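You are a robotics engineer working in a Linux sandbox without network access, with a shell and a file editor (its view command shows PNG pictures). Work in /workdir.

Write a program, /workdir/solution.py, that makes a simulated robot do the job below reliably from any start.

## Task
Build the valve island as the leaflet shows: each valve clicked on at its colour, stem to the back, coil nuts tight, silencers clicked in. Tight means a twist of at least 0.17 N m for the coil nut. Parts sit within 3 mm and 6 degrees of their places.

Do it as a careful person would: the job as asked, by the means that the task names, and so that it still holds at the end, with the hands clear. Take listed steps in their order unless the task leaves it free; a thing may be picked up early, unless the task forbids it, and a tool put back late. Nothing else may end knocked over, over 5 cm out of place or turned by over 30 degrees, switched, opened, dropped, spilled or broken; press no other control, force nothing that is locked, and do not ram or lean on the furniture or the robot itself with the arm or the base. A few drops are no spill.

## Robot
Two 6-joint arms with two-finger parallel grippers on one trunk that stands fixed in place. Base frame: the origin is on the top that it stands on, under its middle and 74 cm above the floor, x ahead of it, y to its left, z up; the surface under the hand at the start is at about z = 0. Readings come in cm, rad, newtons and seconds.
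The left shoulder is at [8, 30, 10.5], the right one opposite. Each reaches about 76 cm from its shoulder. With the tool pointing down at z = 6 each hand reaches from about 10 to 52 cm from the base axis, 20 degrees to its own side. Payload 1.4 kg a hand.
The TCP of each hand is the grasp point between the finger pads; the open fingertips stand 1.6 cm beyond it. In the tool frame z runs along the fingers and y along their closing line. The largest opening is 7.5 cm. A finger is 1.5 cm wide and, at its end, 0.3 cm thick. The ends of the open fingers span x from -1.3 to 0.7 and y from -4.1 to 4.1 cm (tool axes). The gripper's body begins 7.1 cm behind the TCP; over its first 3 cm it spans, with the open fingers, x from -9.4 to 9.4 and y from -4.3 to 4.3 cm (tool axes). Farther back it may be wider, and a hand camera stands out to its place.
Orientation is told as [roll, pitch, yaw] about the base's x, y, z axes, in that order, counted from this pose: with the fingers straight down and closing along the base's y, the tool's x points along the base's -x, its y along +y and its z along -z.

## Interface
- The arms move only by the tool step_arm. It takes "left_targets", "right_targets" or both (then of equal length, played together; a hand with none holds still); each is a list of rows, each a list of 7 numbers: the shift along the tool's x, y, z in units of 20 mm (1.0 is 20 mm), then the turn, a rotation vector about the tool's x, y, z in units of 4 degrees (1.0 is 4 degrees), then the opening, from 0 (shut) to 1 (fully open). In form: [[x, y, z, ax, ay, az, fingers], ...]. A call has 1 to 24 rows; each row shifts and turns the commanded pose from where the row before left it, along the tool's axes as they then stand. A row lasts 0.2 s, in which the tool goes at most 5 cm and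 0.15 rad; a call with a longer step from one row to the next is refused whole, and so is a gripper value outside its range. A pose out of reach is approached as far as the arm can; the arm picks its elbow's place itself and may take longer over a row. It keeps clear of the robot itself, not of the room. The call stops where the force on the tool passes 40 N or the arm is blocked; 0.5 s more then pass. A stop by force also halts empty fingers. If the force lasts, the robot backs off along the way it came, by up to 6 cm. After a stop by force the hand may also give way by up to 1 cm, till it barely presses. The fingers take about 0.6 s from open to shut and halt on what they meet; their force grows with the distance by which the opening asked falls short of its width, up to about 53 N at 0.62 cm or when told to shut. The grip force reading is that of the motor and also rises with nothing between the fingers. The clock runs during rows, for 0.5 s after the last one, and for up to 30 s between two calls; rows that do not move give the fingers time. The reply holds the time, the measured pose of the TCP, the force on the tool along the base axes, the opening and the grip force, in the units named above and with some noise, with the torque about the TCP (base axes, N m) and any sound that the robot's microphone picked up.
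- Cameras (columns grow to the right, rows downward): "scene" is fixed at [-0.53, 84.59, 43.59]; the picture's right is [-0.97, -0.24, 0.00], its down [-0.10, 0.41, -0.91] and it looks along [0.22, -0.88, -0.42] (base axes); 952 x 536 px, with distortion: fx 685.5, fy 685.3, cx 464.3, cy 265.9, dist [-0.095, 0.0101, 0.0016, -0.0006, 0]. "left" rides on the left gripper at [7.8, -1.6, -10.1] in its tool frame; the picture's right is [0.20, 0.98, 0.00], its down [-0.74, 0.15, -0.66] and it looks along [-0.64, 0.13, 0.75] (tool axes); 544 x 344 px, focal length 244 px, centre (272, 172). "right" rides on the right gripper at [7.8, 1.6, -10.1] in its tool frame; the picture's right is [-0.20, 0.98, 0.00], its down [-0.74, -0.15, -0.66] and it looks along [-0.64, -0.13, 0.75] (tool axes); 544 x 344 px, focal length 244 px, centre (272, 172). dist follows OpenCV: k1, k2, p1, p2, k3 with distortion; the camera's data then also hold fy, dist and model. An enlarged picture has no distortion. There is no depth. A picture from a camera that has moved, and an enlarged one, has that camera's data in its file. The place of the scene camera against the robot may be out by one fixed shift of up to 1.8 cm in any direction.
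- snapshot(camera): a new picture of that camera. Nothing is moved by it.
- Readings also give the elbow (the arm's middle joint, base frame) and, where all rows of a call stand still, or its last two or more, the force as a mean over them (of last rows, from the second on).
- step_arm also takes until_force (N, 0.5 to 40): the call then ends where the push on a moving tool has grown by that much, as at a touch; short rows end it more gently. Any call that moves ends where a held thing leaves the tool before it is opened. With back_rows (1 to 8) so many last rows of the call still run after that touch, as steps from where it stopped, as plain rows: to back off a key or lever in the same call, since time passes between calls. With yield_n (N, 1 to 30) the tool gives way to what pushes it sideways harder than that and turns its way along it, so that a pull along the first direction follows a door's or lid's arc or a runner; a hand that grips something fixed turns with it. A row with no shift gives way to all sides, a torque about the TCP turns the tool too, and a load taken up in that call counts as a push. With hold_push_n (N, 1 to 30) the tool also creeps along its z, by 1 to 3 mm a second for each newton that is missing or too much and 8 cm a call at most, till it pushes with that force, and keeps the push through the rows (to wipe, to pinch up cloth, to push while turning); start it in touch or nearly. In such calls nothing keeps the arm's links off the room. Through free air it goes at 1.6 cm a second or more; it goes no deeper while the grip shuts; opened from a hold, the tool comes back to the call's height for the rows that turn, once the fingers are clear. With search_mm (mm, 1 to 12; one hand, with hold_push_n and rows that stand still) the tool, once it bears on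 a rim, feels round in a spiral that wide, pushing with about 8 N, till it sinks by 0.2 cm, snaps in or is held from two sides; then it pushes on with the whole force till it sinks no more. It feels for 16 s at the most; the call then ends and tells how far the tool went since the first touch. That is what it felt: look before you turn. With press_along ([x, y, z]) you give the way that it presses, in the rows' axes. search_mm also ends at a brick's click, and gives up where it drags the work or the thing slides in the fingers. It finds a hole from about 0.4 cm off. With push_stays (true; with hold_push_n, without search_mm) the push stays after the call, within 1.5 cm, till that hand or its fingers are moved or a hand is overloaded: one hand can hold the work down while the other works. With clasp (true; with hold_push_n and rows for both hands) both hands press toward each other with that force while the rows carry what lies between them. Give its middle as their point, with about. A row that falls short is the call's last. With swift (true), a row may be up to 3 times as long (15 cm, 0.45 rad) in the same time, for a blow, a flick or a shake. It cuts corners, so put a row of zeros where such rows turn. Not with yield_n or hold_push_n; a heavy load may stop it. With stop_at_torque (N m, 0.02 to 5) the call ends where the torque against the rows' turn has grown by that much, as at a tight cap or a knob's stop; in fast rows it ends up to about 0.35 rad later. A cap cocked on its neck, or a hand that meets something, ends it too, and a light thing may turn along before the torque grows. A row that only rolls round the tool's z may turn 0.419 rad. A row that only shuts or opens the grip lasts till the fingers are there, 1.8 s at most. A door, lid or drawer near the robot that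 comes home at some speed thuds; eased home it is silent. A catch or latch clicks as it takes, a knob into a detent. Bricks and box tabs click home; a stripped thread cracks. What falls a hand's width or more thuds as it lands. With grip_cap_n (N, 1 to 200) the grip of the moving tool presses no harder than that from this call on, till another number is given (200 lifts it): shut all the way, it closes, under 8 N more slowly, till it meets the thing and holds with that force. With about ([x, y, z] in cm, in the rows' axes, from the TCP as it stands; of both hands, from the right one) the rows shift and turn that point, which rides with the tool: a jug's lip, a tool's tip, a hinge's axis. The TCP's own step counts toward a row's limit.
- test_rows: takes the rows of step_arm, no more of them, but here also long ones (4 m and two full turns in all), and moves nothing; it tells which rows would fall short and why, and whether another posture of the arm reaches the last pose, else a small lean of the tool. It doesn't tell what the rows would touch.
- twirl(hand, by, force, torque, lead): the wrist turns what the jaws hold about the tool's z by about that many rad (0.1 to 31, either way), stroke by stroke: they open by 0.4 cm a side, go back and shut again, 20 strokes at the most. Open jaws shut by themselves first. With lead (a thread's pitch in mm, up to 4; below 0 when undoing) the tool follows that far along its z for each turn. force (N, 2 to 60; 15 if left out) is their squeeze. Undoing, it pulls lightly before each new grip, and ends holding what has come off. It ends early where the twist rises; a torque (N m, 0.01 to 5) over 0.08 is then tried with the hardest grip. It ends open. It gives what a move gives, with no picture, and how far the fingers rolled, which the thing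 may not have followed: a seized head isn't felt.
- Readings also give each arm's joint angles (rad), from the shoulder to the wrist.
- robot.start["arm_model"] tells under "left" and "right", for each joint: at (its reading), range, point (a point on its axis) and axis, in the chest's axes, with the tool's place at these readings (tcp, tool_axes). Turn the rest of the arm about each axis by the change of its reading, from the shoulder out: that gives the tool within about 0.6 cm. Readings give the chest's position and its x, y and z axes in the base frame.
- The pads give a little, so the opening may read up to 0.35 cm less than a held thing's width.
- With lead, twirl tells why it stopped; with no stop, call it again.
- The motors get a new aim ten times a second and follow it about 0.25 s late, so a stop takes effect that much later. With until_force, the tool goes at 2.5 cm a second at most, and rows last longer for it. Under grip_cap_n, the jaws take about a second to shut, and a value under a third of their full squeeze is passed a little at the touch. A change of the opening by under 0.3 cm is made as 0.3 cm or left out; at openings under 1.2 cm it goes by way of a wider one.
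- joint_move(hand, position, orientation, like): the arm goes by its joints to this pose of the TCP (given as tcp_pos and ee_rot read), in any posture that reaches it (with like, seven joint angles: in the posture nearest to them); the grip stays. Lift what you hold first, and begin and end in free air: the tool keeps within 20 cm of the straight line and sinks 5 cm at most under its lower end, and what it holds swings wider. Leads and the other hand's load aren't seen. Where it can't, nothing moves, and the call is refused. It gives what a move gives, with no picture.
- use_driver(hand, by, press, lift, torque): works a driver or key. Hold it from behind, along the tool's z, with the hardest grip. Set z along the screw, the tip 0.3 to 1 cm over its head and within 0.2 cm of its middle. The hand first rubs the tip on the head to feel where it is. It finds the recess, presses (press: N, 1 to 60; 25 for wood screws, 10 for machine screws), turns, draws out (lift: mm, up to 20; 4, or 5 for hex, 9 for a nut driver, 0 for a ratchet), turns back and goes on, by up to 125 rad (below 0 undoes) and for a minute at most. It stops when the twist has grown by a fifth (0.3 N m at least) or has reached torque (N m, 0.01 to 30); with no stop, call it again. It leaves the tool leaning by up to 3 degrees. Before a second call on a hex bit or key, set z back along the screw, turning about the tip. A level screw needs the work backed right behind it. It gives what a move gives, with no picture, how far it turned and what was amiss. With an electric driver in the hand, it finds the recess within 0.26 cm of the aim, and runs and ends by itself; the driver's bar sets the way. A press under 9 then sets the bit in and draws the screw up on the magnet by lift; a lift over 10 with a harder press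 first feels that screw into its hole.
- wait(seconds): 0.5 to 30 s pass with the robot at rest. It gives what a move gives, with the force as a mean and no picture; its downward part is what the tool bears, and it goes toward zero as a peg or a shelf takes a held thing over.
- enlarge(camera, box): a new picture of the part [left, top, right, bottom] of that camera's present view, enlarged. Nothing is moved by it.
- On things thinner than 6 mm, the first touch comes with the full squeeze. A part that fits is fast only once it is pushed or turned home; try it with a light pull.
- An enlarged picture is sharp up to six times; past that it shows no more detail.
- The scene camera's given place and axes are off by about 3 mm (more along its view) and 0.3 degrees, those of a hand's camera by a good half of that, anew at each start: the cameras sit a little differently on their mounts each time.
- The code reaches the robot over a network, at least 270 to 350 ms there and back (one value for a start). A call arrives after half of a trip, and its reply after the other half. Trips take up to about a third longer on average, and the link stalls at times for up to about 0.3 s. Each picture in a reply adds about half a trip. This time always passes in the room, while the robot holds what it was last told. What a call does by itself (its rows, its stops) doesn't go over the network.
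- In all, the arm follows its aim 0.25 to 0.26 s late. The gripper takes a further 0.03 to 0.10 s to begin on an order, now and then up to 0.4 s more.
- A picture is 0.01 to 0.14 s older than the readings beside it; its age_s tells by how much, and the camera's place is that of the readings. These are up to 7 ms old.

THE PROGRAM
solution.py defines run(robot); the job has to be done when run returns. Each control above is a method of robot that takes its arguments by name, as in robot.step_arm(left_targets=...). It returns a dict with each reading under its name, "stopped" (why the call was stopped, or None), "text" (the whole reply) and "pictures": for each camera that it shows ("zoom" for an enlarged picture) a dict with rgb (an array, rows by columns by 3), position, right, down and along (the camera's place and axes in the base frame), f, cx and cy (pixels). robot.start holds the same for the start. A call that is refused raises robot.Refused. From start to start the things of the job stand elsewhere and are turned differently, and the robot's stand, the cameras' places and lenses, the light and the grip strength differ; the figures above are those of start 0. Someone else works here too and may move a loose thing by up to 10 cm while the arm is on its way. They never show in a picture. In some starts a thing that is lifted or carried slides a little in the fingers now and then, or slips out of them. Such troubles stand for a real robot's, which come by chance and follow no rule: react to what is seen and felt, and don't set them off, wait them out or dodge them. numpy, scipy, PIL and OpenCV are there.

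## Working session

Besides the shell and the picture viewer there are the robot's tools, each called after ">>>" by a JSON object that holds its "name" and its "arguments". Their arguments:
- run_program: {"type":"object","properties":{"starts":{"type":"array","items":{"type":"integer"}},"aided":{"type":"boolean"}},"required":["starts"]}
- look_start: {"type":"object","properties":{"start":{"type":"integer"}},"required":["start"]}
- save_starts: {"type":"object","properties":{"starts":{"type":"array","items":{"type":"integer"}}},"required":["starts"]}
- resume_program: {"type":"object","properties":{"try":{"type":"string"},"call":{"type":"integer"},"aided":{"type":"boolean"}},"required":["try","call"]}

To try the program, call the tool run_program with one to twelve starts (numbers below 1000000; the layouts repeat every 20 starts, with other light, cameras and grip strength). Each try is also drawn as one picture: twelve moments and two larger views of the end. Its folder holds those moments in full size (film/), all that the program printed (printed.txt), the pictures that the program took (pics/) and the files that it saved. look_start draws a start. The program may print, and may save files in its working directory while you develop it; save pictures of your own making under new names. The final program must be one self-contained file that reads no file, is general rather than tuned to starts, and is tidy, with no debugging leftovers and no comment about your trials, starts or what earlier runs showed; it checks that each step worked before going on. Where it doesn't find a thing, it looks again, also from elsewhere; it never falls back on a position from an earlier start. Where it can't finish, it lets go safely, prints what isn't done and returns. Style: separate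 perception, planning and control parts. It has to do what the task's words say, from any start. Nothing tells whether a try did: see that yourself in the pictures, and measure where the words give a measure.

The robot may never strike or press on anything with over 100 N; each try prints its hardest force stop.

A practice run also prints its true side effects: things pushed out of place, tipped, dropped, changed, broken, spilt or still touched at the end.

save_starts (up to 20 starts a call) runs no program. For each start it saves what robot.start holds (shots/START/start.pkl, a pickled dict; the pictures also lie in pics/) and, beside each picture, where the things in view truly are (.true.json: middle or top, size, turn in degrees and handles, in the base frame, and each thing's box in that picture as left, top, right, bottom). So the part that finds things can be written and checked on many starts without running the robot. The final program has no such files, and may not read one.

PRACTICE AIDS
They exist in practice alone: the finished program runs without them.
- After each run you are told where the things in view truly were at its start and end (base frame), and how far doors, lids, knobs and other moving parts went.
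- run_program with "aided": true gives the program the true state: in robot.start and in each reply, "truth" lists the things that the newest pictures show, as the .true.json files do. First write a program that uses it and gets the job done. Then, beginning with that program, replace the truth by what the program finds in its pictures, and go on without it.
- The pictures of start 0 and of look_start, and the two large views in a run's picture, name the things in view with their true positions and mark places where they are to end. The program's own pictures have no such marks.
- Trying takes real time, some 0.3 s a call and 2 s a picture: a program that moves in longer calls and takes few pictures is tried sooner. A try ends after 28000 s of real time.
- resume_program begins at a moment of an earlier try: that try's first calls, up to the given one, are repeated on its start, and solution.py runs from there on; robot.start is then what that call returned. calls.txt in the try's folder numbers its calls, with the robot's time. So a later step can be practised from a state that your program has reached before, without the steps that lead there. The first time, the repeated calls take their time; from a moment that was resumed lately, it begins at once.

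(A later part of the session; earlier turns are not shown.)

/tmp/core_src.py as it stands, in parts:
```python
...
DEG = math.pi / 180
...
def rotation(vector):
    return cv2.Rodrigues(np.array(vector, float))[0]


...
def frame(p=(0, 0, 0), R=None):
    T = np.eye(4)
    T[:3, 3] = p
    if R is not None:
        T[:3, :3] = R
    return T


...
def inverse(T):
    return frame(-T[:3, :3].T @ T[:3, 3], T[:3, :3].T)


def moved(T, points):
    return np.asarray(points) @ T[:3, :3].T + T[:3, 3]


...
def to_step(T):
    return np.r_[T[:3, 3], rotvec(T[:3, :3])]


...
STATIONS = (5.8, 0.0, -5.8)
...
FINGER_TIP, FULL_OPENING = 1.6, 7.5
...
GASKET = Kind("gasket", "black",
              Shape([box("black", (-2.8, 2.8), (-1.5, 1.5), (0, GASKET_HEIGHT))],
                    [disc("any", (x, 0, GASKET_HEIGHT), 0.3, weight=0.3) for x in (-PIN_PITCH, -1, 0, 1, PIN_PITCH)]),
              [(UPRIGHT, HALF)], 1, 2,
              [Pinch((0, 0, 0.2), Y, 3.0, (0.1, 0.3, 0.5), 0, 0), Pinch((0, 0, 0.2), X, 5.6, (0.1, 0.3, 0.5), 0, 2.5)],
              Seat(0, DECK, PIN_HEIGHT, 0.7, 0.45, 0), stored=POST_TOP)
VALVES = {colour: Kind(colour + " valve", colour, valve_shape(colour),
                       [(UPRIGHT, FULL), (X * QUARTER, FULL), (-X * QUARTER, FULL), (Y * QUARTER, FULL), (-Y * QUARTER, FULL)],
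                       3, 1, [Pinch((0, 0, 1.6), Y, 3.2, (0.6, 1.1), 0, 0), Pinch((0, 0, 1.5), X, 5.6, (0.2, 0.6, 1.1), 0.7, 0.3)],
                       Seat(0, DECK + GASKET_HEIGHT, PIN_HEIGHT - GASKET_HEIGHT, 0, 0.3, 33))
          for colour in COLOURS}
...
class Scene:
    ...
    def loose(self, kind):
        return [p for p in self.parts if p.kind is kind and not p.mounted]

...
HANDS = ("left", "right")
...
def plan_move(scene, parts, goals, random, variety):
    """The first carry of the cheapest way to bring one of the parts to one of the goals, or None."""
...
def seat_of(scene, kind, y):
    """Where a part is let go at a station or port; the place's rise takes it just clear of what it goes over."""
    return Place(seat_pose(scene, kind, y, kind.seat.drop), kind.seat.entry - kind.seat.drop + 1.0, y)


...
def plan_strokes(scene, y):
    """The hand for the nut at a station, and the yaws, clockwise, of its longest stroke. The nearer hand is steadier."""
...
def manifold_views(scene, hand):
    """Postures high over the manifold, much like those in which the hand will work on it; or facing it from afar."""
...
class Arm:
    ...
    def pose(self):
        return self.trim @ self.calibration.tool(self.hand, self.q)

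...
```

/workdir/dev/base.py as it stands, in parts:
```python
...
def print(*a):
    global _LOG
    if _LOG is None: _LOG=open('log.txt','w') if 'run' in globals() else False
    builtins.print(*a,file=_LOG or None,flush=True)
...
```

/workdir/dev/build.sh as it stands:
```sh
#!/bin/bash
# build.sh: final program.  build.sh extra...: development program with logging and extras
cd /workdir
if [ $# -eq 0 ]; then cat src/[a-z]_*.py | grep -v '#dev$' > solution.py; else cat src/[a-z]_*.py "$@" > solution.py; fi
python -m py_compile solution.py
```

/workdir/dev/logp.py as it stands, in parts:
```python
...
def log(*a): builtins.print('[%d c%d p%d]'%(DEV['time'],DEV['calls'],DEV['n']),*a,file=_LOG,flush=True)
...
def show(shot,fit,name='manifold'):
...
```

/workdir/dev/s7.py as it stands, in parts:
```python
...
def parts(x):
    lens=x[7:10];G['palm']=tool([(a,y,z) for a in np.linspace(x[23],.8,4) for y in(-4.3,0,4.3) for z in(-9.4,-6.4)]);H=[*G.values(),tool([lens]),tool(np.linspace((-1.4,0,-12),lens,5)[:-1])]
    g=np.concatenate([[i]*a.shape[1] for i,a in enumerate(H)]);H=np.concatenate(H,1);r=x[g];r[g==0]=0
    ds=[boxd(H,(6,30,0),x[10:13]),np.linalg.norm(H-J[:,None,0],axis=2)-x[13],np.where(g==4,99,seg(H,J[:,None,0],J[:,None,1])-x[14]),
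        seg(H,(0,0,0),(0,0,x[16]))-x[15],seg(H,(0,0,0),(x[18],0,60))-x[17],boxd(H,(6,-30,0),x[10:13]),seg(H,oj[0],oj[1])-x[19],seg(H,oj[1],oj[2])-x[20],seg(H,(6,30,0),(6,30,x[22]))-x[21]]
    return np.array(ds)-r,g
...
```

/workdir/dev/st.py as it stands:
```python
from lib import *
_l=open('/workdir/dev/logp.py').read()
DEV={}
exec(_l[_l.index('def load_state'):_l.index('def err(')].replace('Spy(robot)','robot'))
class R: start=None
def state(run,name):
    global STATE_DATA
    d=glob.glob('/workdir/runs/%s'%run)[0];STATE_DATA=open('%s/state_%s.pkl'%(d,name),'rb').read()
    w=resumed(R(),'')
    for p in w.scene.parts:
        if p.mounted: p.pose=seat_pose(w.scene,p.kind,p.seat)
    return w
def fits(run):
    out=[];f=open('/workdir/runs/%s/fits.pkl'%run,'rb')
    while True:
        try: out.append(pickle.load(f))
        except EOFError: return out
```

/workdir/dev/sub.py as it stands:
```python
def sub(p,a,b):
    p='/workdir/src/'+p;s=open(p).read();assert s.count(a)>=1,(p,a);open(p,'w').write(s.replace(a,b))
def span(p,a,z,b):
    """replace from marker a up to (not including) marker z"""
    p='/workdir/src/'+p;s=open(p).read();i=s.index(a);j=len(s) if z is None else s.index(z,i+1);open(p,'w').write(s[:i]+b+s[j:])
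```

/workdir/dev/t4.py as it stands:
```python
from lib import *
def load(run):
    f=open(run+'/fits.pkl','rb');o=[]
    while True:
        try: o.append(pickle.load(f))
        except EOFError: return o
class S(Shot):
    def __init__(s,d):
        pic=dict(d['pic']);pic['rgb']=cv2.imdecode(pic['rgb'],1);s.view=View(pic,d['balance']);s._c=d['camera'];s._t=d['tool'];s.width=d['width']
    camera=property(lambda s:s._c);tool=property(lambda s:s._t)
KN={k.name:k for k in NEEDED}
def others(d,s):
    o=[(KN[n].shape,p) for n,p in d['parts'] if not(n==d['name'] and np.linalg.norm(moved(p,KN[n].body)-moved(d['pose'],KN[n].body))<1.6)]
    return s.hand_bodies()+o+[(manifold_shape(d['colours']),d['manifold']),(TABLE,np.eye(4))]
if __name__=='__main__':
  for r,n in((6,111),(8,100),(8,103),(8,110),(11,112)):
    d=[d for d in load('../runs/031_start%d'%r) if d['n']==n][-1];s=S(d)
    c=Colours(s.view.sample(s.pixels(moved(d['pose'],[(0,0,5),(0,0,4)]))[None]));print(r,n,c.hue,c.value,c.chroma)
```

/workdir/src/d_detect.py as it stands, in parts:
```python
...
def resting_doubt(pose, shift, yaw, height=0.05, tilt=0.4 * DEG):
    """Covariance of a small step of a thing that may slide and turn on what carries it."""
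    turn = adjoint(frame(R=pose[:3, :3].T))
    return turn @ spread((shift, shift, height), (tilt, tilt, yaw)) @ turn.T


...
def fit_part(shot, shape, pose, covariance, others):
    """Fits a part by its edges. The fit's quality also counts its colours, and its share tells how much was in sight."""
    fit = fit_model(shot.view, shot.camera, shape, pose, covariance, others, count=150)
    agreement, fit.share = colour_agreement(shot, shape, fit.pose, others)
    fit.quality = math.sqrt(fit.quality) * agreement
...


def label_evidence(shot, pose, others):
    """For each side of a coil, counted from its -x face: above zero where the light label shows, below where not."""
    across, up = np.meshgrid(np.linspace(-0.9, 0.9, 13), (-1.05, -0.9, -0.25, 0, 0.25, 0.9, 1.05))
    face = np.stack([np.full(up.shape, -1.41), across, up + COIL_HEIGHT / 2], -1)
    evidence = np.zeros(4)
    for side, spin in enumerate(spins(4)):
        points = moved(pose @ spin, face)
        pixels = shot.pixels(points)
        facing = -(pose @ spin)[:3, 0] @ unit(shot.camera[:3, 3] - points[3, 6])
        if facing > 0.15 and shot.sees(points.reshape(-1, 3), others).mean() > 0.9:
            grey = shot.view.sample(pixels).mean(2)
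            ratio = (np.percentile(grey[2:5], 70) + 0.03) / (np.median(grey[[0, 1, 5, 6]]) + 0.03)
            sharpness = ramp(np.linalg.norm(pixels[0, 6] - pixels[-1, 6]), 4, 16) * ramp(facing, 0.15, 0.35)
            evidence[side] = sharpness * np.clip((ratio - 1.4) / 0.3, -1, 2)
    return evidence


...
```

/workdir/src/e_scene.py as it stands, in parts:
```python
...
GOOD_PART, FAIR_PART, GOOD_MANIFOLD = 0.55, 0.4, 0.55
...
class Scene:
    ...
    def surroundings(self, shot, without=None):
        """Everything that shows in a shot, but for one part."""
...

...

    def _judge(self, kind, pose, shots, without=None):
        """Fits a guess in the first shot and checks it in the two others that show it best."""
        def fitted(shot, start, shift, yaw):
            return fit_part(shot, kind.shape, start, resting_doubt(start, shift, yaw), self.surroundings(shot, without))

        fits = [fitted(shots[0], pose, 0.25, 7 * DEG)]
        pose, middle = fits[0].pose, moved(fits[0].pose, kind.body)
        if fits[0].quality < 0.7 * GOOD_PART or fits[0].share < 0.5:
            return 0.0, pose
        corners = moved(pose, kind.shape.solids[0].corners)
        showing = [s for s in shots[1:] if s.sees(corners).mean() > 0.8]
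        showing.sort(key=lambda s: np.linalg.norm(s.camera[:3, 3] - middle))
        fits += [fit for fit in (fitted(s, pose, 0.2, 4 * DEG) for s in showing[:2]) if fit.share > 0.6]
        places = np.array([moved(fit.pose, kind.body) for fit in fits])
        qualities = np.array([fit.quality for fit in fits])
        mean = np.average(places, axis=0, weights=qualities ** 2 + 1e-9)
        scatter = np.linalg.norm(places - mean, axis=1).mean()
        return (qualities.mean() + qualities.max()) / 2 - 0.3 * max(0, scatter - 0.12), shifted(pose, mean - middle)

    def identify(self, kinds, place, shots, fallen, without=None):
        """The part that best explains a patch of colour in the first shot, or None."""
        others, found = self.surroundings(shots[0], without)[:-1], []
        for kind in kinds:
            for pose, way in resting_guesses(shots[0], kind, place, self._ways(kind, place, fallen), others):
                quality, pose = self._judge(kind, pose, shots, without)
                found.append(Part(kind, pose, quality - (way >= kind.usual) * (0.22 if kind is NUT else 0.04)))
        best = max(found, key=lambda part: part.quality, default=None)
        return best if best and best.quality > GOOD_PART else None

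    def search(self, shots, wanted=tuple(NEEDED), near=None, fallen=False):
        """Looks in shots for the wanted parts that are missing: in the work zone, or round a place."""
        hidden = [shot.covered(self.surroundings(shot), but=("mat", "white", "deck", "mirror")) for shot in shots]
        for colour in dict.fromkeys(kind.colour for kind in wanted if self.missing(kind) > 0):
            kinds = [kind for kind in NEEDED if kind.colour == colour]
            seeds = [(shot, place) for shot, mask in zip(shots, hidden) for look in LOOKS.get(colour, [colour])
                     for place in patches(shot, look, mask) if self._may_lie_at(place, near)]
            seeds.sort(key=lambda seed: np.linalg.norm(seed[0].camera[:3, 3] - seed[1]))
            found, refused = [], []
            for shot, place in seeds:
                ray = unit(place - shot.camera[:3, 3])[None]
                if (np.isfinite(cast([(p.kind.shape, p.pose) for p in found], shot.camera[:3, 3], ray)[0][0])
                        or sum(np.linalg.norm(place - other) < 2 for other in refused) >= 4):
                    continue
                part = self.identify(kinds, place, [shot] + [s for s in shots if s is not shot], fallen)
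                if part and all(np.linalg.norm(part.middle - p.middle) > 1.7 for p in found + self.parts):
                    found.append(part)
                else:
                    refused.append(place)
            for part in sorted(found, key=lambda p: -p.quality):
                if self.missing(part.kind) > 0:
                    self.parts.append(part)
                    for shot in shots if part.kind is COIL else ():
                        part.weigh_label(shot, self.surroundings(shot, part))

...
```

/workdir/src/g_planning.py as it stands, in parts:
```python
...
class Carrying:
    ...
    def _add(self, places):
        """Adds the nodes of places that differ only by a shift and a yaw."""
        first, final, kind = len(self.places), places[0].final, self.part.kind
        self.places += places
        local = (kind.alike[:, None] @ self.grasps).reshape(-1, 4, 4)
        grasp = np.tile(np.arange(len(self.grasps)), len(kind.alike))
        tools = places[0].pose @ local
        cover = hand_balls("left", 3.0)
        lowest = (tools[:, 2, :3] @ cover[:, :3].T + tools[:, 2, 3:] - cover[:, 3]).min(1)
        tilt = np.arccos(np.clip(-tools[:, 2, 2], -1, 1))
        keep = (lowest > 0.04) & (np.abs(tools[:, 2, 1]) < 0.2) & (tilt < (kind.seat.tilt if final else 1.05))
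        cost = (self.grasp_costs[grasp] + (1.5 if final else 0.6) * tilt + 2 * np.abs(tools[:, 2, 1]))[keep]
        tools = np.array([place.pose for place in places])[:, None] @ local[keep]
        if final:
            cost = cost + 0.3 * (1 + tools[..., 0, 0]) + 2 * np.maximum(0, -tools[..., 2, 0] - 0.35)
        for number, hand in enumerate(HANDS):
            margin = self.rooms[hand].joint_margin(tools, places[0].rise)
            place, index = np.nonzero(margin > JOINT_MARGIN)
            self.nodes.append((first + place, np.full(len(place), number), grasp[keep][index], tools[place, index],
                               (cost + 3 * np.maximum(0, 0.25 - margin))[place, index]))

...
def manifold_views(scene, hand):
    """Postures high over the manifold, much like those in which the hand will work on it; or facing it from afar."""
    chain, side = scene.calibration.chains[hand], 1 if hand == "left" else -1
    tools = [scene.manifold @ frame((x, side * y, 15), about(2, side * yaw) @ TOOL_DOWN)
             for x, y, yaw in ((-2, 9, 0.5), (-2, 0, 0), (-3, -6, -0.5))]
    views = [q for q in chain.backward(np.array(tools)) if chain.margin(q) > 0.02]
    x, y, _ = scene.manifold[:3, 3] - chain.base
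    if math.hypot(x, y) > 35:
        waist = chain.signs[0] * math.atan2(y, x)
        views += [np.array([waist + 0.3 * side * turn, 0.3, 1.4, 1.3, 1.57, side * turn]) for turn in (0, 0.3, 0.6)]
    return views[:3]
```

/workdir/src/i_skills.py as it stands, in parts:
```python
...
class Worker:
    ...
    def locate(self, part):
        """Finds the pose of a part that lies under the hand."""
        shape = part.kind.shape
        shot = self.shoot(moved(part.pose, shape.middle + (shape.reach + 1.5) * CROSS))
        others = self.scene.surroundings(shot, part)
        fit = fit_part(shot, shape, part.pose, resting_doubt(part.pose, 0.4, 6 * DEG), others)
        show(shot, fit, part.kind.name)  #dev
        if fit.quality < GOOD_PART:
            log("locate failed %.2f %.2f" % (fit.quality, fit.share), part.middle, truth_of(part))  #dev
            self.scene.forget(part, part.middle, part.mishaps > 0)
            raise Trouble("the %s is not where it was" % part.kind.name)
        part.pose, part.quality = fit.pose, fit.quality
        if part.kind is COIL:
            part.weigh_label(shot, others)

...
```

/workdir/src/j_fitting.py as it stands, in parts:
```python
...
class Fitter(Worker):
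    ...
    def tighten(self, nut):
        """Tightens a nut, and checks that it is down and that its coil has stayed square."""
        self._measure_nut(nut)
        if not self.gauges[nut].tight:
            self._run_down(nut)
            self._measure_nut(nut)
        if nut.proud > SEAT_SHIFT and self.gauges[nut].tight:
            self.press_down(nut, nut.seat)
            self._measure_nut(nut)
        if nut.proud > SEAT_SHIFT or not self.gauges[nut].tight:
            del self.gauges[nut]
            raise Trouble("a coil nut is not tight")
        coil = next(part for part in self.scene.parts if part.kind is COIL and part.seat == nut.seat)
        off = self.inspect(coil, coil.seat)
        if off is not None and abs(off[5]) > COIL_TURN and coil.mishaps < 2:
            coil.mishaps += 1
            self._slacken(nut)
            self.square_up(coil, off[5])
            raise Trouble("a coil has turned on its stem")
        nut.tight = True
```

```bash
cd /workdir/dev; cat > /tmp/p2.py <<'E'
import sys;sys.path.insert(0,'/workdir/dev')
from sub import *
sub('d_detect.py','''def label_evidence(''','''def fit_leaning(shot, kind, pose, others):
    """Fits a part that may have come to rest aslant, against something else."""
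    pivot = moved(pose, kind.body)
    starts = [frame(pivot, rotation(22 * DEG * axis)) @ frame(-pivot) @ pose for axis in (0 * X, X, -X, Y, -Y)]
    return max((fit_part(shot, kind.shape, start, resting_doubt(start, 0.4, 7 * DEG, 0.35, 9 * DEG), others)
                for start in starts), key=lambda fit: fit.quality)


def label_evidence(''')
sub('i_skills.py','''        show(shot, fit, part.kind.name)  #dev
        if fit.quality < GOOD_PART:
''','''        if part.mishaps or fit.quality < GOOD_PART:
            leaning = fit_leaning(shot, part.kind, part.pose, others)
            log("leaning %.2f %.2f" % (fit.quality, leaning.quality), to_step(leaning.pose @ inverse(fit.pose))[3:] / DEG)  #dev
            fit = leaning if leaning.quality > max(fit.quality, GOOD_PART) + 0.08 else fit
        show(shot, fit, part.kind.name)  #dev
        if fit.quality < GOOD_PART:
''')
sub('e_scene.py','''                    self.parts.append(part)
''','''                    part.mishaps = int(fallen)
                    self.parts.append(part)
''')
sub('g_planning.py','(np.abs(tools[:, 2, 1]) < 0.2)','(np.abs(tools[:, 2, 1]) < (0.2 if first else 0.45))')
sub('g_planning.py','+ 2 * np.abs(tools[:, 2, 1]))[keep]','+ 3 * np.abs(tools[:, 2, 1]))[keep]')
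sub('e_scene.py','def _judge(self, kind, pose, shots, without=None):','def _judge(self, kind, pose, shots):')
sub('e_scene.py','resting_doubt(start, shift, yaw), self.surroundings(shot, without))','resting_doubt(start, shift, yaw), self.surroundings(shot))')
sub('e_scene.py','def identify(self, kinds, place, shots, fallen, without=None):','def identify(self, kinds, place, shots, fallen):')
sub('e_scene.py','self.surroundings(shots[0], without)[:-1]','self.surroundings(shots[0])[:-1]')
sub('e_scene.py','self._judge(kind, pose, shots, without)','self._judge(kind, pose, shots)')
E
python /tmp/p2.py; cat > t7.py <<'E'
from t4 import *
ims=[]
for n in (32,34,35,38,41,45):
    ds=[d for d in load('../runs/037_start21') if d['n']==n and d['name']=='gasket']
    if not ds: continue
    d=ds[-1];s=S(d);k=GASKET;o=others(d,s)
    f0=fit_part(s,k.shape,d['pose'],resting_doubt(d['pose'],.4,6*DEG),o)
    g=fit_leaning(s,k,d['pose'],o)
    print(n,'%.2f %.2f %.2f'%(d['q'],f0.quality,g.quality),[ (moved(x.pose,k.body),round(math.degrees(math.acos(x.pose[2,2])))) for x in (f0,g)])
# false acceptance on flat parts
res=[]
for run in ('037_start0','037_start10','037_start12','037_start17'):
    L=open('../runs/%s/log.txt'%run).read();ns={int(m) for m in re.findall(r' p(\d+)\] take',L)}
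    for d in load('../runs/'+run):
        if d['n'] in ns and d['name'] in KN:
            s=S(d);k=KN[d['name']];o=others(d,s)
            f0=fit_part(s,k.shape,d['pose'],resting_doubt(d['pose'],.4,6*DEG),o);g=fit_leaning(s,k,d['pose'],o)
            res.append((round(g.quality-f0.quality,2),run,d['n'],d['name'],round(f0.quality,2)))
print(sorted(res)[::-1][:8],len(res))
E
python t7.py
```

```text
32 0.20 0.20 0.20 [(array([43.209, 16.664,  1.763]), 1), (array([43.391, 17.166,  1.488]), 19)]
34 0.76 0.57 0.77 [(array([43.329, 15.544,  1.484]), 0), (array([43.355, 15.465,  1.766]), 29)]
35 0.75 0.58 0.70 [(array([43.141, 14.532,  1.552]), 0), (array([43.222, 14.557,  1.523]), 16)]
38 0.66 0.54 0.78 [(array([43.229, 14.668,  1.679]), 0), (array([43.393, 14.712,  1.51 ]), 18)]
41 0.53 0.54 0.79 [(array([43.246, 14.629,  1.646]), 0), (array([43.283, 14.509,  1.48 ]), 18)]
45 0.53 0.52 0.74 [(array([43.567, 14.099,  0.814]), 0), (array([43.458, 14.849,  1.378]), 18)]
[(np.float64(0.23), '037_start17', 142, 'silencer', np.float64(0.55)), (np.float64(0.21), '037_start17', 141, 'silencer', np.float64(0.59)), (np.float64(0.14), '037_start0', 35, 'red valve', np.float64(0.69)), (np.float64(0.11), '037_start10', 109, 'silencer', np.float64(0.73)), (np.float64(0.11), '037_start0', 36, 'red valve', np.float64(0.71)), (np.float64(0.07), '037_start10', 106, 'silencer', np.float64(0.84)), (np.float64(0.05), '037_start12', 101, 'coil nut', np.float64(0.79)), (np.float64(0.04), '037_start12', 42, 'yellow valve', np.float64(0.78))] 76
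```

```bash
cd /workdir; sed -i 's/coil.mishaps < 2/coil.mishaps < 3/' src/j_fitting.py; dev/build.sh dev/logp.py; cd dev; cat > q1.py <<'E'
from st import *
import time
for run,name,kind in (('037_start13','p3',VALVES['red']),('037_start21','survey',GASKET),('037_start14','survey',GASKET),('037_start16','survey',GASKET)):
    w=state(run,name);sc=w.scene;t=time.time()
    seats=STATIONS if kind is GASKET else (STATIONS[sc.colours.index('red')],)
    m=plan_move(sc,sc.loose(kind),[seat_of(sc,kind,y) for y in seats],w.random,0)
    print(run,m.hand,m.width,m.cost,moved(m.tool,FINGER_TIP*Z),m.part.middle,m.place.y,moved(m.put,FINGER_TIP*Z),time.time()-t)
    print({h:np.array(manifold_views(sc,h)) for h in HANDS} if '14' in run else '')
w=state('037_start25','p12')
for y in STATIONS: h,s=plan_strokes(w.scene,y);print(h,len(s))
E
python q1.py
```

```text
037_start13 right 5.6 12.13219486282362 [ 36.426 -11.799   1.385] [ 35.875 -10.733   1.585] None [ 16.59  -17.618   1.4  ] 2.0738368034362793

037_start21 left 3.0 1.239805143758531 [43.085 28.416  1.108] [43.085 28.416  1.608] 5.8 [24.135 23.158  3.   ] 2.089914560317993

037_start14 left 3.0 1.8324650407832204 [48.236 17.592  1.114] [48.171 17.593  1.61 ] -5.8 [29.259  7.063  3.004] 1.887251615524292
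{'left': array([[ 0.237, -0.049,  1.774,  1.417,  1.571,  0.733],
       [ 0.59 ,  0.141,  1.574,  1.426,  1.571,  0.587],
       [ 0.81 ,  0.303,  1.375,  1.464,  1.571,  0.306]]), 'right': array([[ 1.074,  0.3  ,  1.4  ,  1.3  ,  1.57 ,  0.   ],
       [ 0.984,  0.3  ,  1.4  ,  1.3  ,  1.57 , -0.3  ],
       [ 0.894,  0.3  ,  1.4  ,  1.3  ,  1.57 , -0.6  ]])}
037_start16 left 3.0 1.2183795505255657 [47.998 18.862  1.105] [47.999 18.861  1.605] -5.8 [29.154  2.076  3.   ] 1.9679577350616455

right 83
right 83
right 85
```

```bash
cd /workdir; sed -i 's/np.array(\[waist + 0.3 \* side \* turn, 0.3, 1.4, 1.3, 1.57, side \* turn\])/np.array([waist + 0.2 * turn, 0.3, 1.4, 1.3, 1.57, turn])/' src/g_planning.py; grep -n "0.2 \* turn" src/g_planning.py; dev/build.sh dev/logp.py
```

```text
435:        views += [np.array([waist + 0.2 * turn, 0.3, 1.4, 1.3, 1.57, turn]) for turn in (0, 0.3, 0.6)]
```

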